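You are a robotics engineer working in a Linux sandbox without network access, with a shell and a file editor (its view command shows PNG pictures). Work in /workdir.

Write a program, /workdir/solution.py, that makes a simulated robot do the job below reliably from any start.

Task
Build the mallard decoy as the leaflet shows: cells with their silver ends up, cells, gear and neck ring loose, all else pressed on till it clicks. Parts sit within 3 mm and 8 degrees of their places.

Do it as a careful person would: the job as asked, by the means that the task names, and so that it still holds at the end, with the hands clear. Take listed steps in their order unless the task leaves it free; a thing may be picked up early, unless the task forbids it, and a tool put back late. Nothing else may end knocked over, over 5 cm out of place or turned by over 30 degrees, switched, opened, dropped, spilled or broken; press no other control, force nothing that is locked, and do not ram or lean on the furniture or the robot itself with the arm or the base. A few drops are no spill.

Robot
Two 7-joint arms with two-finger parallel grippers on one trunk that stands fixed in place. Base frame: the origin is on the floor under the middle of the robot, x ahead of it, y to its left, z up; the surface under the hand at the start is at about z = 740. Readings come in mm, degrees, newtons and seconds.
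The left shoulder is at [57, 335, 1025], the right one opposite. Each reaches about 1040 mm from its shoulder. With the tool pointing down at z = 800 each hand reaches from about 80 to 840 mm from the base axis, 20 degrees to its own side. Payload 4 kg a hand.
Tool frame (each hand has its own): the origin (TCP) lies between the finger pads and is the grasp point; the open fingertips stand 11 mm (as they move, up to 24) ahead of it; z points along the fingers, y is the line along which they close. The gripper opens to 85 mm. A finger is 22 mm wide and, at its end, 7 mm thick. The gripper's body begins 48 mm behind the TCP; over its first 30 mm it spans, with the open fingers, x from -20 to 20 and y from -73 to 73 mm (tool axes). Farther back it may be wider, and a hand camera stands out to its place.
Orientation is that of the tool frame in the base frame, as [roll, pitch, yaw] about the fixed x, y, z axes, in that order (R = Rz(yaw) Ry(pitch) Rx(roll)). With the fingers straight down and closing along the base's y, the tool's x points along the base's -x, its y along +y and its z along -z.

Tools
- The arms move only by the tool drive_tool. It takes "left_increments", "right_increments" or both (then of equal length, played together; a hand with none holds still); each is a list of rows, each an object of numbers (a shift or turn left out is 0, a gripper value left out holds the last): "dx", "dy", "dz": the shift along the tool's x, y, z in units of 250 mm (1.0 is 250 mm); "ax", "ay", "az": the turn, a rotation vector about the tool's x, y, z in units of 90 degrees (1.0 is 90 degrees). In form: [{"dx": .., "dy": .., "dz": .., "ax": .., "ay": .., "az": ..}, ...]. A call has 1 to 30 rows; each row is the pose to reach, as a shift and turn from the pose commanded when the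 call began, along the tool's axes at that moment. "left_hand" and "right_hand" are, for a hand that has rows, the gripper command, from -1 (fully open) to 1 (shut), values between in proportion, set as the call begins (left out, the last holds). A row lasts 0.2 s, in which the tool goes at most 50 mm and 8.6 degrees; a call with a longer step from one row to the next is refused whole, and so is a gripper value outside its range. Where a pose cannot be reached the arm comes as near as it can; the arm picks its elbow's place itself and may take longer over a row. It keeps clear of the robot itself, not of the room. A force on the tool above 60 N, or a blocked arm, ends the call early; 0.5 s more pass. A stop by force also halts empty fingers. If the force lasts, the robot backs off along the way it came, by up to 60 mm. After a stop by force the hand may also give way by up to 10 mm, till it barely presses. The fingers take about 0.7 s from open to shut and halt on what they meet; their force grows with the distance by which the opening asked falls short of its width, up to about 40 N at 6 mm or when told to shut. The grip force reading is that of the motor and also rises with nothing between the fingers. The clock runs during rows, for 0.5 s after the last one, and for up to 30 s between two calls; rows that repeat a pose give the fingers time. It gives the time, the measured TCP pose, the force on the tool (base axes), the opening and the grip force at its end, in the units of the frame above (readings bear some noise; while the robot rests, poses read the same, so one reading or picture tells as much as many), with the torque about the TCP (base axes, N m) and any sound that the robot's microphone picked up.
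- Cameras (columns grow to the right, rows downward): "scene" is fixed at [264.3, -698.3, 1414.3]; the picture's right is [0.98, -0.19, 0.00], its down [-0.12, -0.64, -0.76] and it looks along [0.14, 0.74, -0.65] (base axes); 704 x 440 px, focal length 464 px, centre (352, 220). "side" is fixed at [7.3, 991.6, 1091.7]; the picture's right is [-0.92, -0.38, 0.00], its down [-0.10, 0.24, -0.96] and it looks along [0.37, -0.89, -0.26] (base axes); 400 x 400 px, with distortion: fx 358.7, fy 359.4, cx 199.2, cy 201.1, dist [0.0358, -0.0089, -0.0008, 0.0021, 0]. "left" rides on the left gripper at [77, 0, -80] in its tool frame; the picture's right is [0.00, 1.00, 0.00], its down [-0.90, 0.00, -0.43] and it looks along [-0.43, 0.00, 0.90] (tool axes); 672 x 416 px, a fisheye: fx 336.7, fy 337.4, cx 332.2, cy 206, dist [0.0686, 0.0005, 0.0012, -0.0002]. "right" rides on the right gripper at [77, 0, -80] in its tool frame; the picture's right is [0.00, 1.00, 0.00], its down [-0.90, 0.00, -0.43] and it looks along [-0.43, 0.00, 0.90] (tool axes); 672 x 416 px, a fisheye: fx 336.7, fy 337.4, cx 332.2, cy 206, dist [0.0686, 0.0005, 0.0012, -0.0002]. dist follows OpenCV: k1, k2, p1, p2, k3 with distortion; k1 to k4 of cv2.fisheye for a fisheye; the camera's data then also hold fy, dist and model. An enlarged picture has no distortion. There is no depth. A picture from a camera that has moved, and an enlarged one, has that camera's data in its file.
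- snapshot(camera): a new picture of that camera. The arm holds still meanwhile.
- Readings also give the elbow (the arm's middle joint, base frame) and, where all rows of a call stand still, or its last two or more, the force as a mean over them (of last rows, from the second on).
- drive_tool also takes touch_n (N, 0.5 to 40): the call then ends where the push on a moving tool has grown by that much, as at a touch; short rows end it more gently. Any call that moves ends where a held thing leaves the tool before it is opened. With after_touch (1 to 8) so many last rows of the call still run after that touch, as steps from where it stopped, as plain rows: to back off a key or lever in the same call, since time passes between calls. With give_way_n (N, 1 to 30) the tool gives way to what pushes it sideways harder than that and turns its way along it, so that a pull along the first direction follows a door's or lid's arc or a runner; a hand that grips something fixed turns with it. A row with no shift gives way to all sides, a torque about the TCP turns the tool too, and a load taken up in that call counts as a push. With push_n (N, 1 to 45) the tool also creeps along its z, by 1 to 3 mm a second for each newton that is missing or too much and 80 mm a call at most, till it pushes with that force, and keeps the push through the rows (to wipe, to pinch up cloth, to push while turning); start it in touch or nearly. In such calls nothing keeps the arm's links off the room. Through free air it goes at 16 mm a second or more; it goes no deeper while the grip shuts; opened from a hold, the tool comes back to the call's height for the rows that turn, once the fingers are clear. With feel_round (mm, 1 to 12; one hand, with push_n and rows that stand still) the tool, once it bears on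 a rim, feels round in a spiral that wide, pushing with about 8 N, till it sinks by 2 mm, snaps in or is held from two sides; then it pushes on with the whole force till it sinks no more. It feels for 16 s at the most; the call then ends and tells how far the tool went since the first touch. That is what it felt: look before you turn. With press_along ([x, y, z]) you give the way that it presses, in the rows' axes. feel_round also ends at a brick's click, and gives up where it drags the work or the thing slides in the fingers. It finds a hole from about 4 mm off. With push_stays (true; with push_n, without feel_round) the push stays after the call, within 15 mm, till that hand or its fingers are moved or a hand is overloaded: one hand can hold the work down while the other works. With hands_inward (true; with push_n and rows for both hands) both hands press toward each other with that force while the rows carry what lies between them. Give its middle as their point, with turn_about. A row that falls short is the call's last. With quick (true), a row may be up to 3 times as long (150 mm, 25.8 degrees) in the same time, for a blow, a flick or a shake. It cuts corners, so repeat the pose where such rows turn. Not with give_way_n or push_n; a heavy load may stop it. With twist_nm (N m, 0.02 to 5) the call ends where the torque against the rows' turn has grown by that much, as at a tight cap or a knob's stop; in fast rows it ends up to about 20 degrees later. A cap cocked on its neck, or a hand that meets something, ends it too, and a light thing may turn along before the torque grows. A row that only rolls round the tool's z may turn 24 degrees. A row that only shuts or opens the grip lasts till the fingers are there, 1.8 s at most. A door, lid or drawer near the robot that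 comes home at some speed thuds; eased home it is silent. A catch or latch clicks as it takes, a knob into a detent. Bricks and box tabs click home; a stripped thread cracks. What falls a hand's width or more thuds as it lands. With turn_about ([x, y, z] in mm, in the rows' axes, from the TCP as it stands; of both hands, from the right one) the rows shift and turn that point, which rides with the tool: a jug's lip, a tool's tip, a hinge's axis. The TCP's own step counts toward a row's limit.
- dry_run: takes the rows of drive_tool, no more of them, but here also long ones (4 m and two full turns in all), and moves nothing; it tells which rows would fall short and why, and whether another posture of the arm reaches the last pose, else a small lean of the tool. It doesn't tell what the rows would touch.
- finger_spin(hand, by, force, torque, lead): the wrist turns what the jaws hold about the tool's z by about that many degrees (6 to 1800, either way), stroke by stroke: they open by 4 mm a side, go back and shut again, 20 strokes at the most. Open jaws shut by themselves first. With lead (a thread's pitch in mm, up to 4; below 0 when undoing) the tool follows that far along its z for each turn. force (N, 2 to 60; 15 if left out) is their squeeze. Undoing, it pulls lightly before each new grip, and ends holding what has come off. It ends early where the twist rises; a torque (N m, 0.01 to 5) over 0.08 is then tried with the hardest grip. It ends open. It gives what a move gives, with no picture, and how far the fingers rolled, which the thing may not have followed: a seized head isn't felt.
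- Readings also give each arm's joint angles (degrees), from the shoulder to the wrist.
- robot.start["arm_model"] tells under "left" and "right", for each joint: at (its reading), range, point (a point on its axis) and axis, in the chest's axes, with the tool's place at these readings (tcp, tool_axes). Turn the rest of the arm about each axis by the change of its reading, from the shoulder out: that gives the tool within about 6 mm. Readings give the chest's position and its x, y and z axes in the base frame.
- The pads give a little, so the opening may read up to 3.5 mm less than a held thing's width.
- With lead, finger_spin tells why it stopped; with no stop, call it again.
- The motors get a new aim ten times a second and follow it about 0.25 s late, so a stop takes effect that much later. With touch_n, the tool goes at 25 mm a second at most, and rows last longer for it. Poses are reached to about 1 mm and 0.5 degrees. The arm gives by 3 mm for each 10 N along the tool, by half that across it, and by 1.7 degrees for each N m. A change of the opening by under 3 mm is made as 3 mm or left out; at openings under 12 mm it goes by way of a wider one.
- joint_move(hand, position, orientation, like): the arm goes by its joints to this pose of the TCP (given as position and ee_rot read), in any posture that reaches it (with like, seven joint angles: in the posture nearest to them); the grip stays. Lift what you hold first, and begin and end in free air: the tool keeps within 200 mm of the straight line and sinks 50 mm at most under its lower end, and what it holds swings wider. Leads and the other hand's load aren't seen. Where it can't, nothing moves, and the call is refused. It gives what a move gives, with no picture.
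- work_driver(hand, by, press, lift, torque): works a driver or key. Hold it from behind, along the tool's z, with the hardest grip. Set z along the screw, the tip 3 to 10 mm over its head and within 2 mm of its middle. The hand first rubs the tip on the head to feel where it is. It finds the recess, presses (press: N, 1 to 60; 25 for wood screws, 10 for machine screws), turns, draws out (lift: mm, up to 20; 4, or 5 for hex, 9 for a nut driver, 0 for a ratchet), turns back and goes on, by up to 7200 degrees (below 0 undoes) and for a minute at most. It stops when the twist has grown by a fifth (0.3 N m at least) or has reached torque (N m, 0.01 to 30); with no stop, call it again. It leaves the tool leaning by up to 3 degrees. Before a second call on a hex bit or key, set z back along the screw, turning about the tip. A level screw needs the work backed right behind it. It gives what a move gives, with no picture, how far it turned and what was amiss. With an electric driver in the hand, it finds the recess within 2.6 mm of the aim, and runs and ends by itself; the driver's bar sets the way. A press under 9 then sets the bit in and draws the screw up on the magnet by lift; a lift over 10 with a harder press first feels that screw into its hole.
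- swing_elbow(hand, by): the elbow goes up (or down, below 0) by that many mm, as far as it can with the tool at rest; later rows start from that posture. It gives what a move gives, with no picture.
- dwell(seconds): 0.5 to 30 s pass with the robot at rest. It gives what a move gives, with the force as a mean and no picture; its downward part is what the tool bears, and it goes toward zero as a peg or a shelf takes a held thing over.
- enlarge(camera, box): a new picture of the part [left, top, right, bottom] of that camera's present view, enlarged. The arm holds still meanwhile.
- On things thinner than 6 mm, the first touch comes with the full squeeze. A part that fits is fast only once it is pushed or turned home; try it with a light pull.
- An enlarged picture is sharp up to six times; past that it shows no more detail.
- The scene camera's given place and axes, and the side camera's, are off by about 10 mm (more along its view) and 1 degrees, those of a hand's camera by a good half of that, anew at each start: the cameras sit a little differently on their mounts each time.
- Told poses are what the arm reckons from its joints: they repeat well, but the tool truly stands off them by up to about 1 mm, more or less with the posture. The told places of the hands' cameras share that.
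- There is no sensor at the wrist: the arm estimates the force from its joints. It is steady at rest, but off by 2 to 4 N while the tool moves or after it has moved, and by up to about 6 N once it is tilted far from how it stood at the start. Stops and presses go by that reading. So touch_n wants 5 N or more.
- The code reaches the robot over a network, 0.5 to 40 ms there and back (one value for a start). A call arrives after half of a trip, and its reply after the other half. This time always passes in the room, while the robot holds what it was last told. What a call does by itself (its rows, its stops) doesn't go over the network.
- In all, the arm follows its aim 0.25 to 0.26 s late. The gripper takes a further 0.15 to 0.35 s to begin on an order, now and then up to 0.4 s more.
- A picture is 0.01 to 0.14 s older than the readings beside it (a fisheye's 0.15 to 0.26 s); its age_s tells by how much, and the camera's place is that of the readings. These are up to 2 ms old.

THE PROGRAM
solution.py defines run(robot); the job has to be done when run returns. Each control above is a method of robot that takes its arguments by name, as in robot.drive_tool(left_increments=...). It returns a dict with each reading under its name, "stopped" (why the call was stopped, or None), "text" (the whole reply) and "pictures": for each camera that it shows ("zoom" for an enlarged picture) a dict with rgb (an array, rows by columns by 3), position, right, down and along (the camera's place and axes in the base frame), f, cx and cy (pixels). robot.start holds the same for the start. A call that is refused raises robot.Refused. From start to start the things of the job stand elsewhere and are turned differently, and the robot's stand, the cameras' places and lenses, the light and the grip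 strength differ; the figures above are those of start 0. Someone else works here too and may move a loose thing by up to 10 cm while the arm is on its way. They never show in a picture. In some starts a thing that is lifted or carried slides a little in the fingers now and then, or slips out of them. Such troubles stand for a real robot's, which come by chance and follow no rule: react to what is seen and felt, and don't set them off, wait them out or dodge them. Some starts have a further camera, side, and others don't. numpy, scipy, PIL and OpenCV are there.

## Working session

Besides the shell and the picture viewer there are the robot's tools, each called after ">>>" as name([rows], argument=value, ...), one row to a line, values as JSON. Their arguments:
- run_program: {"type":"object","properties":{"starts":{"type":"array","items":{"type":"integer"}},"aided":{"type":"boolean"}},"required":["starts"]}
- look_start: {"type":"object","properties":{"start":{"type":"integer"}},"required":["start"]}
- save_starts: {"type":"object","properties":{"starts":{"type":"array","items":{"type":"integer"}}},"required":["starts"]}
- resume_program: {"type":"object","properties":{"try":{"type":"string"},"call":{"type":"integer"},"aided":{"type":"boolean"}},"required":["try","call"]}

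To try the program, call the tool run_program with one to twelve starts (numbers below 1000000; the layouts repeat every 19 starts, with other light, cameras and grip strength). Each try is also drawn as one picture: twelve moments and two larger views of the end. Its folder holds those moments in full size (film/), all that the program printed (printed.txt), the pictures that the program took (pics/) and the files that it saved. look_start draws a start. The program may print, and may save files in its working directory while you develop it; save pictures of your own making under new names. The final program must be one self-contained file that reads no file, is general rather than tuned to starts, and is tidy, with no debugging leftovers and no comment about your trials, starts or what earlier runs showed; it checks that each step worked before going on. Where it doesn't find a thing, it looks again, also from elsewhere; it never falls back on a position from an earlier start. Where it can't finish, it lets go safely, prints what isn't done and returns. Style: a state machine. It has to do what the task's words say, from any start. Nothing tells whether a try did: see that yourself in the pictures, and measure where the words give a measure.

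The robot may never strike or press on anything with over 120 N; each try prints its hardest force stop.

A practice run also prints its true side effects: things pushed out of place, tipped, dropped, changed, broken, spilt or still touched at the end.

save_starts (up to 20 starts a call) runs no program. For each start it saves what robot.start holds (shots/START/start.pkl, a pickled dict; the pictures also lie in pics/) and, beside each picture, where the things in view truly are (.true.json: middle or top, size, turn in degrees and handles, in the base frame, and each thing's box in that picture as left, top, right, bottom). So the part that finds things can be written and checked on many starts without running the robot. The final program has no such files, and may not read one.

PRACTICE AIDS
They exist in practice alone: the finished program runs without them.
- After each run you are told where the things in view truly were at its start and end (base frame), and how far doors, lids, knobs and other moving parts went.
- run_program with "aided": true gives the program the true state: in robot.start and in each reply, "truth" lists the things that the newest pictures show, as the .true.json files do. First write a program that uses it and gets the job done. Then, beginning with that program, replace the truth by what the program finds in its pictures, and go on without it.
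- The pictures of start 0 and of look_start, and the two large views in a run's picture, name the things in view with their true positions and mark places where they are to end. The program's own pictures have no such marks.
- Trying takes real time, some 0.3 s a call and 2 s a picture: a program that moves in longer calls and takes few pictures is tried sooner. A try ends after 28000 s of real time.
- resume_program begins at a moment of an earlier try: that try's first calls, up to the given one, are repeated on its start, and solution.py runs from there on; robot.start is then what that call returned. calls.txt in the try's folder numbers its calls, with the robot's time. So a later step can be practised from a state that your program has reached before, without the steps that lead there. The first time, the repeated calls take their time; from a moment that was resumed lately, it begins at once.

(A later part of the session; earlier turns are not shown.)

>>> run_program(starts=[116,117,119,120,121,122,124,126,128,130,131,133])

```text
start 116: the program ran to its end; ended at 858 s after 573 calls; force stops 0; side effects: none; picture: runs/033_start116/film.png
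truly, at the start (base frame, mm): decoy hull middle [619.0, -184.0, 802.0], turned 179.0 degrees; orange cell middle [612.0, 32.0, 765.0], turned 51.0 degrees; orange cell middle [525.0, 194.0, 765.0], turned 136.0 degrees; orange cell middle [633.0, -60.0, 765.0], turned 106.0 degrees; orange cell middle [546.0, 107.0, 765.0], turned -71.0 degrees; red drive gear middle [448.0, 404.0, 744.0], turned -113.0 degrees; white neck ring middle [534.0, -37.0, 744.0], turned 96.0 degrees; yellow cell lid middle [579.0, 432.0, 746.0], turned -50.0 degrees; wing motor middle [500.0, 278.0, 753.0], turned -104.0 degrees; blue receiver middle [479.0, 50.0, 748.0], turned 47.0 degrees; decoy back middle [665.0, 206.0, 776.0], turned 68.0 degrees; green drake head middle [456.0, -394.0, 757.0], turned 122.0 degrees; decoy tail middle [625.0, -559.0, 755.0], turned -33.0 degrees; left decoy wing middle [601.0, -372.0, 750.0], turned 178.0 degrees; right decoy wing middle [849.0, -298.0, 750.0], turned 40.0 degrees; drilled block middle [435.0, 190.0, 751.0], turned -90.0 degrees
truly, at the end (base frame, mm): decoy hull middle [503.0, -32.0, 802.0], turned 179.0 degrees; orange cell middle [524.0, -16.0, 826.0], turned 162.0 degrees; orange cell middle [523.0, -48.0, 826.0], turned 92.0 degrees; orange cell middle [549.0, -49.0, 826.0], turned -1.0 degrees; orange cell middle [550.0, -17.0, 826.0], turned -109.0 degrees; red drive gear middle [488.0, -32.0, 844.0], turned 148.0 degrees; white neck ring middle [394.0, -30.0, 845.0], turned 0.0 degrees; yellow cell lid middle [537.0, -33.0, 849.0], turned -1.0 degrees; wing motor middle [488.0, -32.0, 826.0], turned 133.0 degrees; blue receiver middle [455.0, -31.0, 821.0], turned 178.0 degrees; decoy back middle [512.0, -32.0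, 862.0], turned -1.0 degrees; green drake head middle [375.0, -29.0, 883.0], turned 179.0 degrees; decoy tail middle [646.0, -36.0, 840.0], turned 179.0 degrees; left decoy wing middle [508.0, -172.0, 832.0], turned 179.0 degrees; right decoy wing middle [515.0, 107.0, 832.0], turned 178.0 degrees

start 117: the program ran to its end; ended at 920 s after 581 calls; force stops 0; side effects: none; picture: runs/033_start117/film.png
truly, at the start (base frame, mm): decoy hull middle [480.0, -31.0, 802.0], turned -90.0 degrees; orange cell middle [323.0, 69.0, 765.0], turned 105.0 degrees; orange cell middle [603.0, 104.0, 765.0], turned -73.0 degrees; orange cell middle [297.0, -28.0, 765.0], turned 176.0 degrees; orange cell middle [455.0, 258.0, 765.0], turned 82.0 degrees; red drive gear middle [341.0, -8.0, 744.0], turned -174.0 degrees; white neck ring middle [300.0, -141.0, 744.0], turned 17.0 degrees; yellow cell lid middle [430.0, 157.0, 746.0], turned 25.0 degrees; wing motor middle [549.0, 405.0, 753.0], turned 49.0 degrees; blue receiver middle [534.0, 138.0, 748.0], turned 111.0 degrees; decoy back middle [571.0, 275.0, 776.0], turned -95.0 degrees; green drake head middle [481.0, -424.0, 757.0], turned -161.0 degrees; decoy tail middle [344.0, -514.0, 755.0], turned -72.0 degrees; left decoy wing middle [440.0, -260.0, 750.0], turned -126.0 degrees; right decoy wing middle [604.0, -298.0, 750.0], turned 15.0 degrees; drilled block middle [335.0, 240.0, 751.0], turned -90.0 degrees
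truly, at the end (base frame, mm): decoy hull middle [480.0, -31.0, 802.0], turned -90.0 degrees; orange cell middle [464.0, 16.0, 826.0], turned 64.0 degrees; orange cell middle [464.0, -10.0, 826.0], turned 114.0 degrees; orange cell middle [496.0, 16.0, 826.0], turned 29.0 degrees; orange cell middle [496.0, -10.0, 826.0], turned -118.0 degrees; red drive gear middle [480.0, -46.0, 844.0], turned -75.0 degrees; white neck ring middle [480.0, -140.0, 845.0], turned -110.0 degrees; yellow cell lid middle [480.0, 3.0, 849.0], turned -90.0 degrees; wing motor middle [480.0, -46.0, 826.0], turned -179.0 degrees; blue receiver middle [480.0, -79.0, 821.0], turned 90.0 degrees; decoy back middle [480.0, -22.0, 862.0], turned -90.0 degrees; green drake head middle [480.0, -159.0, 882.0], turned -90.0 degrees; decoy tail middle [480.0, 112.0, 840.0], turned -90.0 degrees; left decoy wing middle [620.0, -23.0, 832.0], turned -90.0 degrees; right decoy wing middle [340.0, -23.0, 832.0], turned -90.0 degrees; drilled block middle [335.0, 240.0, 751.0], turned -90.0 degrees

start 119: the program ran to its end; ended at 781 s after 509 calls; force stops 0; side effects: none; picture: runs/033_start119/film.png
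truly, at the start (base frame, mm): decoy hull middle [590.0, 77.0, 802.0], turned 136.0 degrees; orange cell middle [438.0, 293.0, 765.0], turned -115.0 degrees; orange cell middle [480.0, 321.0, 765.0], turned -94.0 degrees; orange cell middle [338.0, 433.0, 765.0], turned 81.0 degrees; orange cell middle [422.0, 408.0, 765.0], turned 139.0 degrees; red drive gear middle [394.0, 127.0, 744.0], turned -107.0 degrees; white neck ring middle [465.0, -243.0, 744.0], turned 165.0 degrees; yellow cell lid middle [586.0, 509.0, 746.0], turned 4.0 degrees; wing motor middle [327.0, 346.0, 753.0], turned 81.0 degrees; blue receiver middle [748.0, 311.0, 748.0], turned -108.0 degrees; decoy back middle [605.0, 340.0, 776.0], turned -90.0 degrees; green drake head middle [619.0, -149.0, 757.0], turned 25.0 degrees; decoy tail middle [505.0, -414.0, 755.0], turned -14.0 degrees; left decoy wing middle [667.0, -302.0, 750.0], turned -89.0 degrees; right decoy wing middle [443.0, -158.0, 750.0], turned -82.0 degrees; drilled block middle [385.0, 290.0, 751.0], turned -90.0 degrees
truly, at the end (base frame, mm): decoy hull middle [591.0, 77.0, 802.0], turned 136.0 degrees; orange cell middle [635.0, 56.0, 826.0], turned 7.0 degrees; orange cell middle [594.0, 50.0, 826.0], turned 42.0 degrees; orange cell middle [613.0, 32.0, 826.0], turned -152.0 degrees; orange cell middle [617.0, 74.0, 826.0], turned 111.0 degrees; red drive gear middle [580.0, 88.0, 844.0], turned -109.0 degrees; white neck ring middle [513.0, 153.0, 845.0], turned 157.0 degrees; yellow cell lid middle [615.0, 53.0, 849.0], turned 136.0 degrees; wing motor middle [580.0, 87.0, 826.0], turned 133.0 degrees; blue receiver middle [556.0, 110.0, 821.0], turned 136.0 degrees; decoy back middle [597.0, 70.0, 862.0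], turned 136.0 degrees; green drake head middle [499.0, 166.0, 882.0], turned 136.0 degrees; decoy tail middle [693.0, -23.0, 840.0], turned 136.0 degrees; left decoy wing middle [499.0, -29.0, 832.0], turned 136.0 degrees; right decoy wing middle [694.0, 171.0, 832.0], turned 136.0 degrees; drilled block middle [385.0, 290.0, 751.0], turned -90.0 degrees

start 120: the program ran to its end; ended at 1166 s after 738 calls; force stops 0; side effects: none; picture: runs/033_start120/film.png
truly, at the start (base frame, mm): decoy hull middle [722.0, -16.0, 802.0], turned -86.0 degrees; orange cell middle [665.0, 166.0, 765.0], turned 120.0 degrees; orange cell middle [558.0, 212.0, 765.0], turned 167.0 degrees; orange cell middle [606.0, 251.0, 765.0], turned 149.0 degrees; orange cell middle [465.0, 57.0, 765.0], turned 87.0 degrees; red drive gear middle [427.0, 252.0, 744.0], turned -3.0 degrees; white neck ring middle [537.0, -79.0, 744.0], turned -16.0 degrees; yellow cell lid middle [574.0, 339.0, 746.0], turned 49.0 degrees; wing motor middle [517.0, 86.0, 753.0], turned -3.0 degrees; blue receiver middle [418.0, 353.0, 748.0], turned 77.0 degrees; decoy back middle [740.0, 295.0, 776.0], turned -49.0 degrees; green drake head middle [683.0, -514.0, 757.0], turned -105.0 degrees; decoy tail middle [521.0, -323.0, 755.0], turned 89.0 degrees; left decoy wing middle [613.0, -284.0, 750.0], turned 172.0 degrees; right decoy wing middle [898.0, -331.0, 750.0], turned 94.0 degrees; drilled block middle [485.0, 240.0, 751.0], turned -90.0 degrees
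truly, at the end (base frame, mm): decoy hull middle [487.0, -13.0, 802.0], turned -85.0 degrees; orange cell middle [468.0, 33.0, 826.0], turned 167.0 degrees; orange cell middle [470.0, 7.0, 826.0], turned -122.0 degrees; orange cell middle [500.0, 35.0, 826.0], turned 79.0 degrees; orange cell middle [502.0, 9.0, 826.0], turned 24.0 degrees; red drive gear middle [488.0, -28.0, 844.0], turned 33.0 degrees; white neck ring middle [496.0, -121.0, 845.0], turned -20.0 degrees; yellow cell lid middle [485.0, 21.0, 849.0], turned -85.0 degrees; wing motor middle [489.0, -28.0, 826.0], turned -77.0 degrees; blue receiver middle [491.0, -61.0, 821.0], turned 94.0 degrees; decoy back middle [487.0, -4.0, 862.0], turned -86.0 degrees; green drake head middle [498.0, -141.0, 882.0], turned -85.0 degrees; decoy tail middle [476.0, 130.0, 840.0], turned -86.0 degrees; left decoy wing middle [626.0, 6.0, 832.0], turned -85.0 degrees; right decoy wing middle [347.0, -16.0, 832.0], turned -85.0 degrees; drilled block middle [485.0, 240.0, 751.0], turned -90.0 degrees

start 121: the program ran to its end; ended at 847 s after 551 calls; force stops 1, the hardest at 60 N; side effects: none; picture: runs/033_start121/film.png
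truly, at the start (base frame, mm): decoy hull middle [526.0, 39.0, 802.0], turned 89.0 degrees; orange cell middle [387.0, 523.0, 765.0], turned -179.0 degrees; orange cell middle [301.0, 510.0, 765.0], turned 163.0 degrees; orange cell middle [301.0, 56.0, 765.0], turned -142.0 degrees; orange cell middle [521.0, 209.0, 765.0], turned -178.0 degrees; red drive gear middle [343.0, 116.0, 744.0], turned 41.0 degrees; white neck ring middle [460.0, -284.0, 744.0], turned -72.0 degrees; yellow cell lid middle [418.0, 321.0, 746.0], turned 132.0 degrees; wing motor middle [561.0, 506.0, 753.0], turned 159.0 degrees; blue receiver middle [370.0, 446.0, 748.0], turned -45.0 degrees; decoy back middle [546.0, 333.0, 776.0], turned -87.0 degrees; green drake head middle [347.0, -77.0, 757.0], turned 83.0 degrees; decoy tail middle [378.0, -212.0, 755.0], turned 141.0 degrees; left decoy wing middle [391.0, -434.0, 750.0], turned -179.0 degrees; right decoy wing middle [571.0, -181.0, 750.0], turned 84.0 degrees; drilled block middle [335.0, 290.0, 751.0], turned -90.0 degrees
truly, at the end (base frame, mm): decoy hull middle [454.0, 6.0, 802.0], turned 90.0 degrees; orange cell middle [438.0, -42.0, 826.0], turned -114.0 degrees; orange cell middle [470.0, -15.0, 826.0], turned -113.0 degrees; orange cell middle [439.0, -15.0, 826.0], turned -37.0 degrees; orange cell middle [470.0, -42.0, 826.0], turned 38.0 degrees; red drive gear middle [454.0, 21.0, 844.0], turned 163.0 degrees; white neck ring middle [454.0, 114.0, 845.0], turned -74.0 degrees; yellow cell lid middle [455.0, -29.0, 849.0], turned -90.0 degrees; wing motor middle [454.0, 20.0, 826.0], turned 151.0 degrees; blue receiver middle [454.0, 53.0, 821.0], turned 89.0 degrees; decoy back middle [454.0, -4.0,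 862.0], turned 90.0 degrees; green drake head middle [454.0, 133.0, 882.0], turned 91.0 degrees; decoy tail middle [455.0, -138.0, 840.0], turned 90.0 degrees; left decoy wing middle [315.0, -4.0, 832.0], turned 90.0 degrees; right decoy wing middle [594.0, -3.0, 832.0], turned 90.0 degrees; drilled block middle [326.0, 288.0, 751.0], turned -86.0 degrees

start 122: the program ran to its end; ended at 812 s after 530 calls; force stops 0; side effects: none; picture: runs/033_start122/film.png
truly, at the start (base frame, mm): decoy hull middle [484.0, -56.0, 802.0], turned 179.0 degrees; orange cell middle [382.0, 290.0, 765.0], turned -106.0 degrees; orange cell middle [233.0, 291.0, 765.0], turned -79.0 degrees; orange cell middle [213.0, 110.0, 765.0], turned -57.0 degrees; orange cell middle [482.0, 256.0, 765.0], turned -35.0 degrees; red drive gear middle [299.0, 50.0, 744.0], turned 124.0 degrees; white neck ring middle [263.0, -70.0, 744.0], turned -54.0 degrees; yellow cell lid middle [264.0, 402.0, 746.0], turned -58.0 degrees; wing motor middle [546.0, 239.0, 753.0], turned 65.0 degrees; blue receiver middle [564.0, 327.0, 748.0], turned -35.0 degrees; decoy back middle [478.0, 112.0, 776.0], turned 179.0 degrees; green drake head middle [271.0, -302.0, 757.0], turned -71.0 degrees; decoy tail middle [479.0, -383.0, 755.0], turned 75.0 degrees; left decoy wing middle [413.0, -245.0, 750.0], turned 127.0 degrees; right decoy wing middle [661.0, -377.0, 750.0], turned -12.0 degrees; drilled block middle [285.0, 190.0, 751.0], turned -90.0 degrees
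truly, at the end (base frame, mm): decoy hull middle [484.0, -56.0, 802.0], turned 179.0 degrees; orange cell middle [505.0, -40.0, 826.0], turned -39.0 degrees; orange cell middle [531.0, -73.0, 826.0], turned -76.0 degrees; orange cell middle [505.0, -73.0, 826.0], turned 106.0 degrees; orange cell middle [532.0, -41.0, 826.0], turned -141.0 degrees; red drive gear middle [469.0, -56.0, 844.0], turned -28.0 degrees; white neck ring middle [375.0, -55.0, 845.0], turned -57.0 degrees; yellow cell lid middle [518.0, -57.0, 849.0], turned -1.0 degrees; wing motor middle [469.0, -56.0, 826.0], turned 57.0 degrees; blue receiver middle [436.0, -56.0, 821.0], turned 179.0 degrees; decoy back middle [493.0, -57.0, 862.0], turned -1.0 degrees; green drake head middle [356.0, -54.0, 882.0], turned 179.0 degrees; decoy tail middle [627.0, -59.0, 840.0], turned 179.0 degrees; left decoy wing middle [490.0, -196.0, 832.0], turned 179.0 degrees; right decoy wing middle [495.0, 83.0, 832.0], turned 179.0 degrees

start 124: the program ran to its end; ended at 885 s after 548 calls; force stops 0; side effects: none; picture: runs/033_start124/film.png
truly, at the start (base frame, mm): decoy hull middle [490.0, -133.0, 802.0], turned 177.0 degrees; orange cell middle [392.0, 198.0, 765.0], turned -62.0 degrees; orange cell middle [356.0, 243.0, 765.0], turned 127.0 degrees; orange cell middle [534.0, 56.0, 765.0], turned -119.0 degrees; orange cell middle [297.0, 381.0, 765.0], turned 21.0 degrees; red drive gear middle [516.0, 144.0, 744.0], turned -51.0 degrees; white neck ring middle [362.0, -527.0, 744.0], turned 141.0 degrees; yellow cell lid middle [361.0, 425.0, 746.0], turned 110.0 degrees; wing motor middle [363.0, 49.0, 753.0], turned -117.0 degrees; blue receiver middle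 [352.0, 149.0, 748.0], turned -125.0 degrees; decoy back middle [592.0, 303.0, 776.0], turned -177.0 degrees; green drake head middle [229.0, -438.0, 757.0], turned 35.0 degrees; decoy tail middle [314.0, -293.0, 755.0], turned -81.0 degrees; left decoy wing middle [436.0, -374.0, 750.0], turned -170.0 degrees; right decoy wing middle [551.0, -369.0, 750.0], turned -4.0 degrees; leaflet middle [763.0, -85.0, 873.0], turned -89.0 degrees
truly, at the end (base frame, mm): decoy hull middle [490.0, -133.0, 802.0], turned 177.0 degrees; orange cell middle [511.0, -150.0, 826.0], turned 145.0 degrees; orange cell middle [536.0, -152.0, 826.0], turned -28.0 degrees; orange cell middle [538.0, -120.0, 826.0], turned 132.0 degrees; orange cell middle [512.0, -118.0, 826.0], turned 65.0 degrees; red drive gear middle [475.0, -132.0, 844.0], turned 8.0 degrees; white neck ring middle [381.0, -127.0, 845.0], turned 11.0 degrees; yellow cell lid middle [524.0, -135.0, 849.0], turned -4.0 degrees; wing motor middle [475.0, -132.0, 826.0], turned -35.0 degrees; blue receiver middle [442.0, -130.0, 821.0], turned 177.0 degrees; decoy back middle [499.0, -134.0, 862.0], turned -3.0 degrees; green drake head middle [363.0, -126.0, 882.0], turned 177.0 degrees; decoy tail middle [633.0, -142.0, 840.0], turned 176.0 degrees; left decoy wing middle [491.0, -273.0, 832.0], turned 177.0 degrees; right decoy wing middle [507.0, 6.0, 832.0], turned 177.0 degrees; drilled block middle [285.0, 240.0, 751.0], turned -90.0 degrees

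start 126: the program ran to its end; ended at 877 s after 558 calls; force stops 0; side effects: none; picture: runs/033_start126/film.png
truly, at the start (base frame, mm): decoy hull middle [387.0, 103.0, 802.0], turned 105.0 degrees; orange cell middle [210.0, 284.0, 765.0], turned -69.0 degrees; orange cell middle [566.0, 191.0, 765.0], turned 6.0 degrees; orange cell middle [577.0, 277.0, 765.0], turned -15.0 degrees; orange cell middle [485.0, 359.0, 765.0], turned -4.0 degrees; red drive gear middle [482.0, 599.0, 744.0], turned 75.0 degrees; white neck ring middle [313.0, -98.0, 744.0], turned -154.0 degrees; yellow cell lid middle [264.0, 586.0, 746.0], turned -16.0 degrees; wing motor middle [235.0, 132.0, 753.0], turned 92.0 degrees; blue receiver middle [666.0, 296.0, 748.0], turned 89.0 degrees; decoy back middle [669.0, 480.0, 776.0], turned 128.0 degrees; green drake head middle [251.0, -202.0, 757.0], turned -168.0 degrees; decoy tail middle [424.0, -234.0, 755.0], turned 172.0 degrees; left decoy wing middle [316.0, -316.0, 750.0], turned -93.0 degrees; right decoy wing middle [530.0, -162.0, 750.0], turned -166.0 degrees; leaflet middle [726.0, 37.0, 873.0], turned -85.0 degrees
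truly, at the end (base frame, mm): decoy hull middle [387.0, 103.0, 802.0], turned 105.0 degrees; orange cell middle [384.0, 53.0, 826.0], turned -30.0 degrees; orange cell middle [415.0, 61.0, 826.0], turned 104.0 degrees; orange cell middle [409.0, 87.0, 826.0], turned -52.0 degrees; orange cell middle [377.0, 78.0, 826.0], turned -37.0 degrees; red drive gear middle [383.0, 117.0, 844.0], turned 107.0 degrees; white neck ring middle [358.0, 207.0, 845.0], turned 66.0 degrees; yellow cell lid middle [397.0, 70.0, 849.0], turned 105.0 degrees; wing motor middle [383.0, 117.0, 826.0], turned 81.0 degrees; blue receiver middle [375.0, 149.0, 821.0], turned -75.0 degrees; decoy back middle [390.0, 94.0, 862.0], turned 106.0 degrees; green drake head middle [353.0, 226.0, 882.0], turned 105.0 degrees; decoy tail middle [426.0, -35.0, 840.0], turned 105.0 degrees; left decoy wing middle [255.0, 57.0, 832.0], turned 106.0 degrees; right decoy wing middle [524.0, 132.0, 832.0], turned 106.0 degrees; drilled block middle [285.0, 390.0, 751.0], turned -90.0 degrees

start 128: the program ran to its end; ended at 877 s after 550 calls; force stops 0; side effects: none; picture: runs/033_start128/film.png
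truly, at the start (base frame, mm): decoy hull middle [447.0, 117.0, 802.0], turned 174.0 degrees; orange cell middle [549.0, 284.0, 765.0], turned 55.0 degrees; orange cell middle [212.0, 520.0, 765.0], turned 73.0 degrees; orange cell middle [252.0, 191.0, 765.0], turned -76.0 degrees; orange cell middle [563.0, 324.0, 765.0], turned 144.0 degrees; red drive gear middle [222.0, 542.0, 744.0], turned 11.0 degrees; white neck ring middle [323.0, -172.0, 744.0], turned 48.0 degrees; yellow cell lid middle [409.0, 579.0, 746.0], turned -164.0 degrees; wing motor middle [430.0, 310.0, 753.0], turned 142.0 degrees; blue receiver middle [351.0, 323.0, 748.0], turned 157.0 degrees; decoy back middle [576.0, 479.0, 776.0], turned -130.0 degrees; green drake head middle [264.0, -61.0, 757.0], turned -173.0 degrees; decoy tail middle [384.0, -345.0, 755.0], turned -98.0 degrees; left decoy wing middle [419.0, -135.0, 750.0], turned 16.0 degrees; right decoy wing middle [560.0, -250.0, 750.0], turned -165.0 degrees; drilled block middle [285.0, 390.0, 751.0], turned -90.0 degrees
truly, at the end (base frame, mm): decoy hull middle [447.0, 117.0, 802.0], turned 174.0 degrees; orange cell middle [496.0, 128.0, 826.0], turned -64.0 degrees; orange cell middle [470.0, 131.0, 826.0], turned -10.0 degrees; orange cell middle [466.0, 99.0, 826.0], turned -60.0 degrees; orange cell middle [492.0, 96.0, 826.0], turned 37.0 degrees; red drive gear middle [432.0, 119.0, 844.0], turned -48.0 degrees; white neck ring middle [339.0, 129.0, 845.0], turned -7.0 degrees; yellow cell lid middle [481.0, 113.0, 849.0], turned 174.0 degrees; wing motor middle [432.0, 119.0, 826.0], turned -178.0 degrees; blue receiver middle [400.0, 122.0, 821.0], turned -6.0 degrees; decoy back middle [456.0, 116.0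, 862.0], turned -6.0 degrees; green drake head middle [320.0, 131.0, 882.0], turned 174.0 degrees; decoy tail middle [590.0, 101.0, 840.0], turned 174.0 degrees; left decoy wing middle [440.0, -23.0, 832.0], turned 174.0 degrees; right decoy wing middle [471.0, 255.0, 832.0], turned 174.0 degrees; drilled block middle [285.0, 390.0, 751.0], turned -90.0 degrees

start 130: the program ran to its end; ended at 1176 s after 655 calls; force stops 1, the hardest at 60 N; side effects: none; picture: runs/033_start130/film.png
truly, at the start (base frame, mm): decoy hull middle [389.0, -155.0, 802.0], turned -23.0 degrees; orange cell middle [304.0, 26.0, 765.0], turned -9.0 degrees; orange cell middle [606.0, 125.0, 765.0], turned 62.0 degrees; orange cell middle [563.0, 45.0, 765.0], turned -1.0 degrees; orange cell middle [411.0, 29.0, 765.0], turned -61.0 degrees; red drive gear middle [416.0, 244.0, 744.0], turned 61.0 degrees; white neck ring middle [413.0, -565.0, 744.0], turned 137.0 degrees; yellow cell lid middle [352.0, 386.0, 746.0], turned -90.0 degrees; wing motor middle [476.0, 43.0, 753.0], turned -20.0 degrees; blue receiver middle [275.0, 404.0, 748.0], turned -139.0 degrees; decoy back middle [571.0, 285.0, 776.0], turned -107.0 degrees; green drake head middle [324.0, -408.0, 757.0], turned -177.0 degrees; decoy tail middle [510.0, -531.0, 755.0], turned 137.0 degrees; left decoy wing middle [453.0, -378.0, 750.0], turned 180.0 degrees; right decoy wing middle [607.0, -94.0, 750.0], turned 173.0 degrees; drilled block middle [285.0, 190.0, 751.0], turned -90.0 degrees
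truly, at the end (base frame, mm): decoy hull middle [389.0, -156.0, 802.0], turned -23.0 degrees; orange cell middle [376.0, -133.0, 826.0], turned 155.0 degrees; orange cell middle [351.0, -123.0, 826.0], turned -172.0 degrees; orange cell middle [364.0, -163.0, 826.0], turned -165.0 degrees; orange cell middle [340.0, -152.0, 826.0], turned -158.0 degrees; red drive gear middle [403.0, -162.0, 844.0], turned 159.0 degrees; white neck ring middle [490.0, -198.0, 845.0], turned -158.0 degrees; yellow cell lid middle [358.0, -142.0, 849.0], turned 157.0 degrees; wing motor middle [403.0, -161.0, 826.0], turned -2.0 degrees; blue receiver middle [433.0, -174.0, 821.0], turned 157.0 degrees; decoy back middle [381.0, -152.0, 862.0], turned 156.0 degrees; green drake head middle [507.0, -205.0, 882.0], turned -23.0 degrees; decoy tail middle [257.0, -100.0, 840.0], turned -24.0 degrees; left decoy wing middle [453.0, -378.0, 750.0], turned 180.0 degrees; right decoy wing middle [514.0, -169.0, 744.0], turned -4.0 degrees
Not done: left wing, right wing

start 131: the program ran to its end; ended at 835 s after 542 calls; force stops 0; side effects: none; picture: runs/033_start131/film.png
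truly, at the start (base frame, mm): decoy hull middle [535.0, -38.0, 802.0], turned -117.0 degrees; orange cell middle [573.0, 444.0, 765.0], turned -76.0 degrees; orange cell middle [464.0, 170.0, 765.0], turned -154.0 degrees; orange cell middle [292.0, 25.0, 765.0], turned 80.0 degrees; orange cell middle [339.0, -20.0, 765.0], turned -178.0 degrees; red drive gear middle [274.0, 425.0, 744.0], turned -101.0 degrees; white neck ring middle [275.0, -195.0, 744.0], turned -102.0 degrees; yellow cell lid middle [380.0, 385.0, 746.0], turned 61.0 degrees; wing motor middle [350.0, 104.0, 753.0], turned -164.0 degrees; blue receiver middle [393.0, 162.0, 748.0], turned -148.0 degrees; decoy back middle [512.0, 308.0, 776.0], turned 73.0 degrees; green drake head middle [316.0, -423.0, 757.0], turned -73.0 degrees; decoy tail middle [437.0, -432.0, 755.0], turned 155.0 degrees; left decoy wing middle [515.0, -300.0, 750.0], turned -159.0 degrees; right decoy wing middle [696.0, -348.0, 750.0], turned 12.0 degrees; leaflet middle [810.0, -8.0, 873.0], turned -85.0 degrees
truly, at the end (base frame, mm): decoy hull middle [535.0, -38.0, 802.0], turned -117.0 degrees; orange cell middle [559.0, -26.0, 826.0], turned 51.0 degrees; orange cell middle [531.0, -12.0, 826.0], turned -135.0 degrees; orange cell middle [543.0, 11.0, 826.0], turned 104.0 degrees; orange cell middle [571.0, -3.0, 826.0], turned -136.0 degrees; red drive gear middle [529.0, -50.0, 844.0], turned 111.0 degrees; white neck ring middle [486.0, -134.0, 845.0], turned 56.0 degrees; yellow cell lid middle [551.0, -7.0, 849.0], turned -117.0 degrees; wing motor middle [529.0, -51.0, 826.0], turned -128.0 degrees; blue receiver middle [514.0, -80.0, 821.0], turned 63.0 degrees; decoy back middle [540.0, -29.0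, 862.0], turned -117.0 degrees; green drake head middle [477.0, -151.0, 882.0], turned -118.0 degrees; decoy tail middle [601.0, 90.0, 840.0], turned -117.0 degrees; left decoy wing middle [664.0, -94.0, 832.0], turned -117.0 degrees; right decoy wing middle [415.0, 34.0, 832.0], turned -117.0 degrees; drilled block middle [335.0, 240.0, 751.0], turned -90.0 degrees

start 133: the program ran to its end; ended at 981 s after 678 calls; force stops 0; side effects: none; picture: runs/033_start133/film.png
truly, at the start (base frame, mm): decoy hull middle [456.0, 99.0, 802.0], turned -98.0 degrees; orange cell middle [290.0, 281.0, 765.0], turned 25.0 degrees; orange cell middle [426.0, 353.0, 765.0], turned -170.0 degrees; orange cell middle [238.0, 241.0, 765.0], turned 133.0 degrees; orange cell middle [289.0, 226.0, 765.0], turned 78.0 degrees; red drive gear middle [588.0, 341.0, 744.0], turned -112.0 degrees; white neck ring middle [377.0, -227.0, 744.0], turned -9.0 degrees; yellow cell lid middle [382.0, 555.0, 746.0], turned 18.0 degrees; wing motor middle [452.0, 305.0, 753.0], turned 31.0 degrees; blue receiver middle [378.0, 314.0, 748.0], turned -114.0 degrees; decoy back middle [548.0, 487.0, 776.0], turned 121.0 degrees; green drake head middle [373.0, -125.0, 757.0], turned -33.0 degrees; decoy tail middle [287.0, -325.0, 755.0], turned -164.0 degrees; left decoy wing middle [280.0, 42.0, 750.0], turned 17.0 degrees; right decoy wing middle [501.0, -246.0, 750.0], turned -87.0 degrees; drilled block middle [285.0, 390.0, 751.0], turned -90.0 degrees
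truly, at the end (base frame, mm): decoy hull middle [456.0, 99.0, 802.0], turned -98.0 degrees; orange cell middle [442.0, 122.0, 826.0], turned 87.0 degrees; orange cell middle [446.0, 148.0, 826.0], turned 93.0 degrees; orange cell middle [474.0, 118.0, 826.0], turned 46.0 degrees; orange cell middle [478.0, 143.0, 826.0], turned -110.0 degrees; red drive gear middle [454.0, 84.0, 844.0], turned 76.0 degrees; white neck ring middle [441.0, -10.0, 845.0], turned 143.0 degrees; yellow cell lid middle [460.0, 133.0, 849.0], turned -98.0 degrees; wing motor middle [454.0, 84.0, 826.0], turned -70.0 degrees; blue receiver middle [449.0, 52.0, 821.0], turned 82.0 degrees; decoy back middle [457.0, 108.0, 862.0], turned 82.0 degrees; green drake head middle [439.0, -28.0, 882.0], turned -97.0 degrees; decoy tail middle [475.0, 241.0, 840.0], turned -98.0 degrees; left decoy wing middle [595.0, 89.0, 832.0], turned -98.0 degrees; right decoy wing middle [318.0, 126.0, 832.0], turned -98.0 degrees; drilled block middle [285.0, 390.0, 751.0], turned -90.0 degrees
```

```bash
cd /workdir && ls runs/033_start130/film && python - <<'E'
import json,glob,numpy as np,os
np.set_printoptions(precision=1,suppress=True)
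M=np.array([[0,1,0],[-.9,0,-.43],[-.43,0,.9]]).T
fs=sorted(glob.glob('/workdir/runs/033_start130/pics/*_zoom.json'),key=lambda f:int(os.path.basename(f).split('_')[0]))
ts=[l.split()[:2] for l in open('/workdir/runs/033_start130/calls.txt') if 'enlarge' in l]
print(len(fs),len(ts))
for f,t in list(zip(fs,ts))[-62:]:
    d=json.load(open(f)); R=np.column_stack([d['right'],d['down'],d['along']])@M.T; p=np.array(d['position'])-R@[77,0,-80]
    print(os.path.basename(f)[:4],t,p.round(),'z',R[:,2])
E
```

```text
00_0s.png
01_41s.png
02_103s.png
03_131s.png
04_191s.png
05_273s.png
06_387s.png
07_538s.png
08_745s.png
09_876s.png
10_1050s.png
11_1176s.png
130 130
409_ ['367', '613.7'] [ 414. -566.  779.] z [ 0. -0. -1.]
415_ ['373', '622.6'] [ 466. -188.  995.] z [ 0. -0. -1.]
419_ ['377', '626.5'] [ 489. -198.  898.] z [-0. -0. -1.]
428_ ['385', '636.8'] [ 509. -205.  975.] z [ 0.  0. -1.]
431_ ['388', '641.9'] [ 320. -478.  899.] z [ 0.2  0.4 -0.9]
435_ ['392', '647.3'] [ 341. -451.  785.] z [ 0.1  0.4 -0.9]
442_ ['399', '660.5'] [407.  45. 798.] z [-0.4  0.2 -0.9]
451_ ['407', '678.2'] [360.  23. 903.] z [ 0.4  0.2 -0.9]
455_ ['411', '682.6'] [378.  38. 811.] z [ 0.4  0.2 -0.9]
462_ ['418', '697.0'] [494.  17. 785.] z [-0.4 -0.7 -0.5]
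471_ ['426', '714.1'] [508. -16. 920.] z [ 0. -0. -1.]
475_ ['430', '718.5'] [480.  -5. 831.] z [-0. -0. -1.]
481_ ['436', '727.3'] [ 471. -189.  996.] z [ 0.  0. -1.]
485_ ['440', '731.2'] [ 493. -199.  924.] z [ 0.  0. -1.]
501_ ['455', '747.6'] [ 488. -199. 1012.] z [-0. -0. -1.]
515_ ['469', '768.1'] [ 493. -220. 1015.] z [-0. -0. -1.]
518_ ['472', '772.9'] [ 476. -499.  898.] z [ 0. -0. -1.]
522_ ['476', '777.7'] [ 494. -516.  794.] z [-0. -0. -1.]
530_ ['483', '790.3'] [ 339. -135.  965.] z [ 0.  0. -1.]
534_ ['487', '795.1'] [ 279. -109.  871.] z [ 0.  0. -1.]
545_ ['498', '807.3'] [ 278. -110.  871.] z [ 0. -0. -1.]
558_ ['511', '820.7'] [238. -93. 970.] z [-0.  0. -1.]
574_ ['526', '844.7'] [236. -99. 969.] z [-0.  0. -1.]
578_ ['530', '855.4'] [ 600. -132.  899.] z [-0.  0. -1.]
582_ ['534', '860.6'] [ 596. -156.  796.] z [-0.  0. -1.]
588_ ['540', '868.5'] [ 541. -174.  976.] z [-0.  0. -1.]
591_ ['543', '872.8'] [ 406.  -12. 1040.] z [ 0.3  0.1 -0.9]
595_ ['546', '876.1'] [ 526. -265. 1040.] z [ 0.3  0.1 -0.9]
598_ ['549', '879.9'] [ 381. -190. 1040.] z [-0.1  0.3 -0.9]
601_ ['552', '913.8'] [ 506.  -16. 1040.] z [ 0.3  0.1 -0.9]
604_ ['555', '916.9'] [ 603. -279. 1040.] z [ 0.3  0.1 -0.9]
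607_ ['558', '920.7'] [ 465. -192. 1040.] z [-0.   0.3 -0.9]
611_ ['561', '946.3'] [ 252.  -15. 1050.] z [ 0.1  0.1 -1. ]
614_ ['564', '949.5'] [ 374. -272. 1040.] z [ 0.3  0.2 -0.9]
617_ ['567', '953.2'] [ 217. -226. 1040.] z [-0.1  0.3 -0.9]
621_ ['571', '985.6'] [ 506.   17. 1039.] z [ 0.3 -0.1 -0.9]
624_ ['574', '988.7'] [ 603.  279. 1040.] z [ 0.3 -0.1 -0.9]
627_ ['577', '992.5'] [ 465.  192. 1039.] z [-0.  -0.3 -0.9]
631_ ['580', '996.6'] [ 251.   16. 1048.] z [ 0.1 -0.1 -1. ]
634_ ['583', '999.9'] [ 375.  272. 1039.] z [ 0.2 -0.2 -0.9]
637_ ['586', '1003.6'] [ 218.  228. 1039.] z [-0.1 -0.3 -0.9]
641_ ['590', '1017.8'] [ 583. -304. 1040.] z [ 0.3 -0.1 -0.9]
644_ ['593', '1021.7'] [ 522. -577. 1040.] z [ 0.3 -0.1 -0.9]
647_ ['596', '1026.2'] [ 453. -429. 1040.] z [ 0.1  0.3 -0.9]
651_ ['599', '1051.2'] [ 343. -303. 1039.] z [ 0.3 -0.1 -0.9]
654_ ['602', '1054.3'] [ 228. -559. 1040.] z [ 0.3 -0.1 -0.9]
657_ ['605', '1058.1'] [ 190. -400. 1039.] z [ 0.2  0.2 -0.9]
661_ ['609', '1075.2'] [ 784. -257. 1040.] z [ 0.3 -0.  -0.9]
664_ ['612', '1078.3'] [ 759. -536. 1040.] z [ 0.3 -0.  -0.9]
667_ ['615', '1082.0'] [ 672. -398. 1040.] z [ 0.1  0.3 -0.9]
671_ ['619', '1092.7'] [ 583.  304. 1039.] z [ 0.3  0.1 -0.9]
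674_ ['622', '1096.6'] [ 523.  576. 1039.] z [ 0.3  0.1 -0.9]
677_ ['625', '1101.0'] [ 454.  429. 1039.] z [ 0.1 -0.3 -0.9]
681_ ['628', '1105.8'] [ 343.  304. 1038.] z [ 0.3  0.1 -0.9]
684_ ['631', '1108.9'] [ 230.  559. 1039.] z [ 0.3  0.1 -0.9]
687_ ['634', '1112.7'] [ 190.  401. 1039.] z [ 0.2 -0.2 -0.9]
690_ ['637', '1118.8'] [ 785.  257. 1039.] z [ 0.3  0.  -0.9]
693_ ['640', '1122.0'] [ 759.  536. 1039.] z [ 0.3  0.  -0.9]
696_ ['643', '1126.5'] [ 672.  398. 1038.] z [ 0.1 -0.3 -0.9]
700_ ['647', '1133.6'] [ 407.  -12. 1040.] z [ 0.3  0.1 -0.9]
703_ ['650', '1137.5'] [ 526. -264. 1040.] z [ 0.3  0.1 -0.9]
706_ ['653', '1142.0'] [ 381. -190. 1040.] z [-0.1  0.3 -0.9]
```

View /workdir/runs/033_start130/film.png

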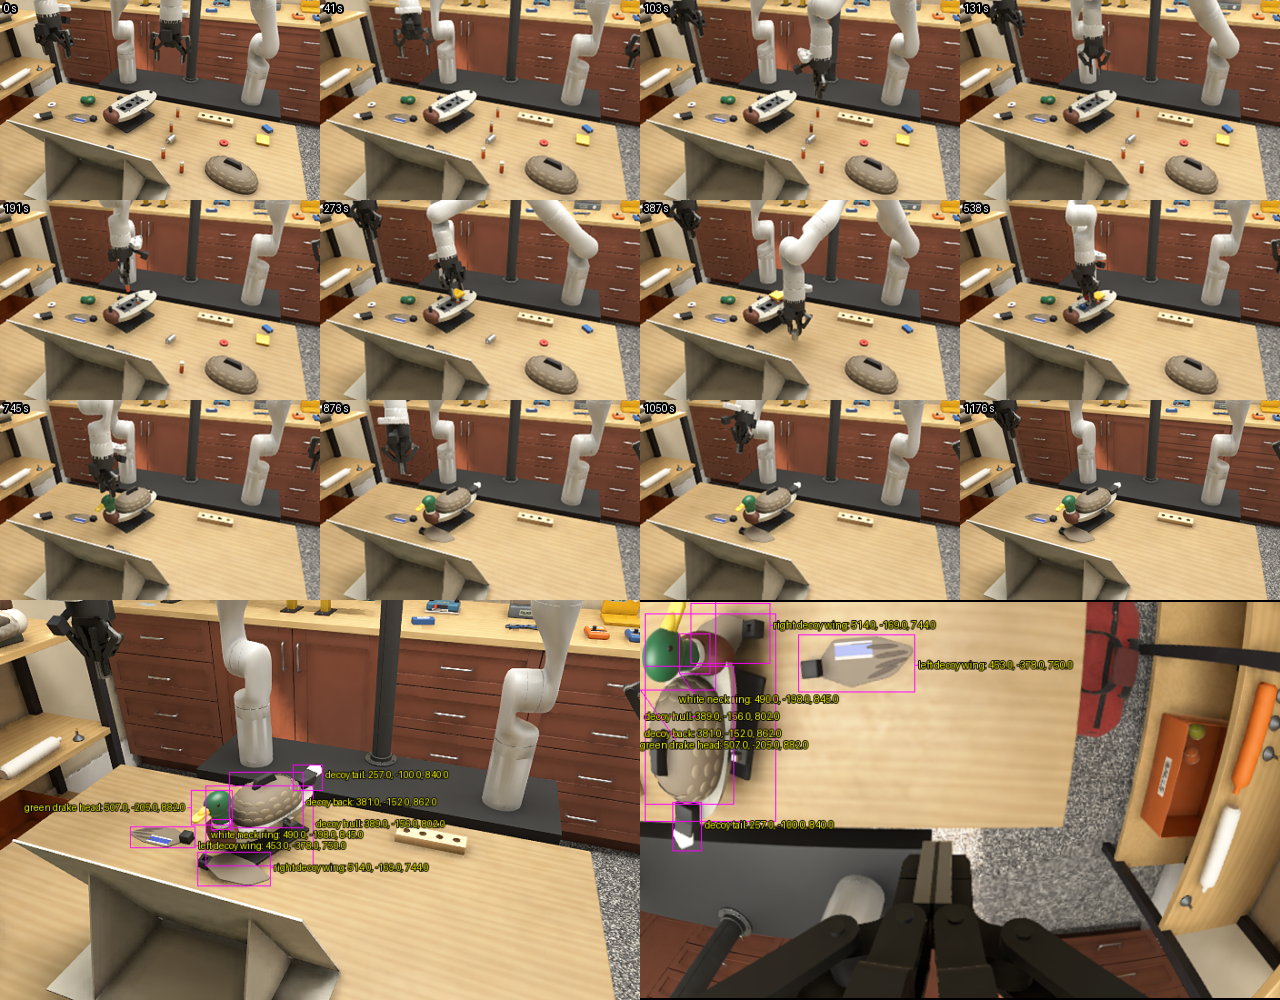

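```bash
cd /workdir && python - <<'E'
import json,glob,numpy as np,os,cv2
hull={116:(619,-184,179),117:(480,-31,-90),119:(590,77,136),120:(722,-16,-86),121:(526,39,89),122:(484,-56,179),124:(490,-133,177),126:(387,103,105),128:(447,117,174),130:(389,-155,-23),131:(535,-38,-117),133:(456,99,-98)}
rows=[[],[]]
for s,(x,y,a) in hull.items():
    a=np.radians(a); P=lambda u,z:np.array([x+u*np.cos(a),y+u*np.sin(a),z])
    fs=sorted(glob.glob(f'runs/033_start{s}/pics/*_zoom.json'),key=lambda f:int(os.path.basename(f).split('_')[0]))
    best=[None,None]; done=[False,False]
    for f in fs[10:]:
        d=json.load(open(f)); R=np.column_stack([d['right'],d['down'],d['along']])
        for k,p in enumerate((P(-34,848),P(34,840))):
            c=(p-d['position'])@R
            if done[k] or c[2]<50 or c[2]>260 or c[2]<185: continue
            uv=c[:2]/c[2]*d['f']+[d['cx'],d['cy']]
            if np.abs(uv-336).max()>150: continue
            im=cv2.imread(f[:-4]+'png'); z=100/(48*d['f']/c[2])
            t=cv2.warpAffine(im,np.array([[z,0,100-z*uv[0]],[0,z,100-z*uv[1]]]),(200,200),flags=cv2.INTER_CUBIC)
            h=cv2.cvtColor(t,cv2.COLOR_BGR2HSV)[40:160,40:160]
            if k==0:
                if ((h[...,0]>18)&(h[...,0]<35)&(h[...,1]>150)).mean()>.08: done[0]=True
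                else: best[0]=t
            else:
                red=(((h[...,0]<6)|(h[...,0]>170))&(h[...,1]>110)).mean(); blue=((h[...,0]>98)&(h[...,0]<120)&(h[...,1]>110)).mean()
                if done[0] and red>.12 and blue>.04: best[1]=t
    for k in (0,1):
        t=best[k] if best[k] is not None else np.zeros((200,200,3),np.uint8)
        cv2.putText(t,str(s),(4,16),0,.6,(255,0,0),2); rows[k].append(t)
al=rows[0]+rows[1]
cv2.imwrite('view/b.png',np.vstack([np.hstack(al[i:i+6]) for i in range(0,24,6)]))
fs=['588','591','595','598']
cv2.imwrite('view/c.png',np.hstack([cv2.resize(cv2.imread(f'runs/033_start130/pics/{f}_zoom.png'),(400,400)) for f in fs]))
E
grep -n -A14 "def wing" src/35_parts.py | head -50; cmp solution.py /tmp/final_033.py && echo same
```

```text
51:def wing_body(side):
52-    corners = [(-13.8, 12.8), (-35, 31.1), (-34.7, 90.1), (-18.3, 136.3), (-14.9, 137.7), (16.5, 109.4),
53-               (28.5, 49.7), (13.4, 12.7)]
54-    solids = [brick(12, 12, 0, 20.3, edge=1.5), slab(corners, 3, 1) + [0, 0, 1.6]]
55-    stripes = [oblong(half, 26.1, 3.2, (-19.9, 58)) for half in (7.9, 11.1)]
56-    return Body([s * [1, side, 1] for s in solids], [SOCKET, *(s * [1, side, 1] for s in stripes)])
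57-
58-
59-@dataclass(eq=False)
60-class Grip:
61-    """The tool's pose in a part's frame, the width between the pads, and the opening to come and go with."""
62-
63-    tool: np.ndarray
64-    width: int
65-    opening: int
same
```

View /workdir/view/b.png

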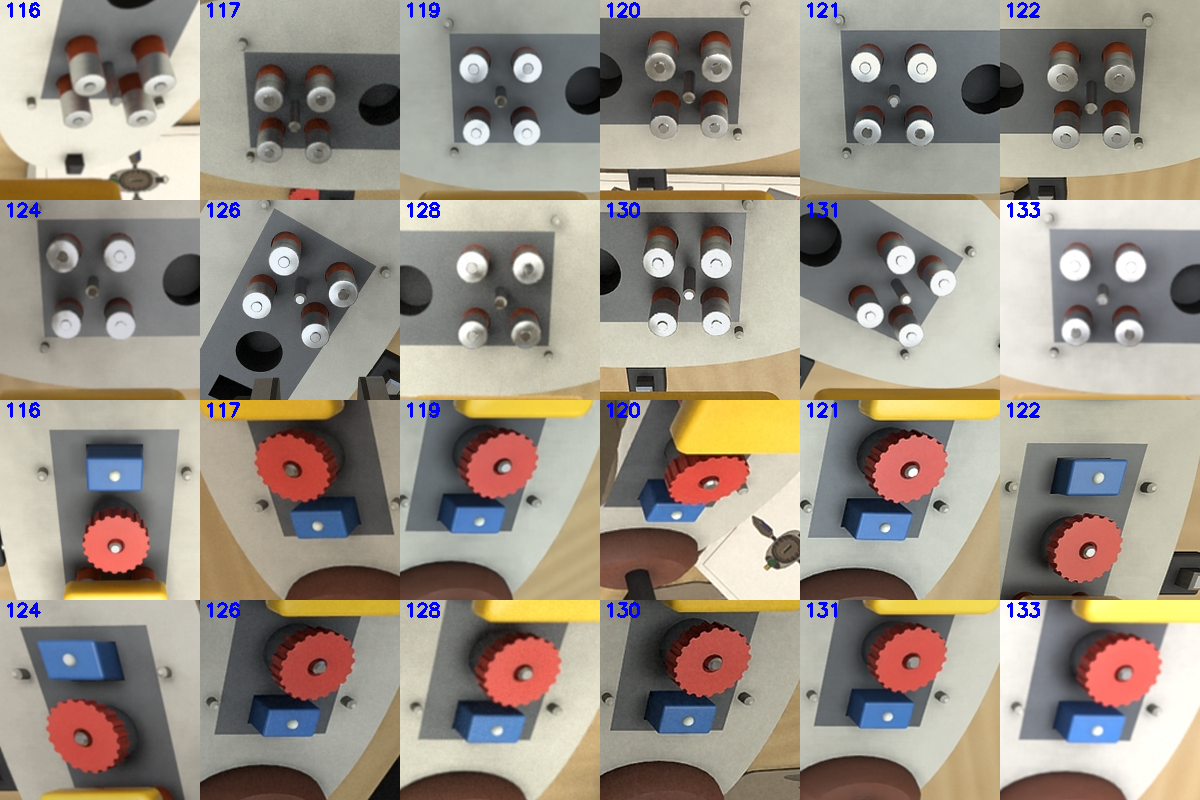

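View /workdir/view/c.png

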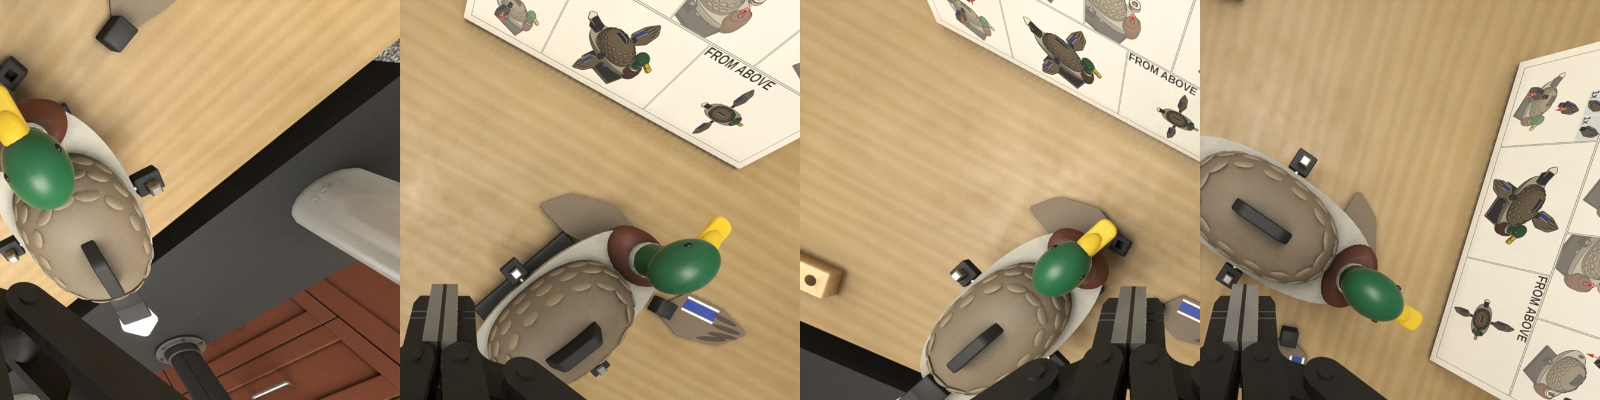

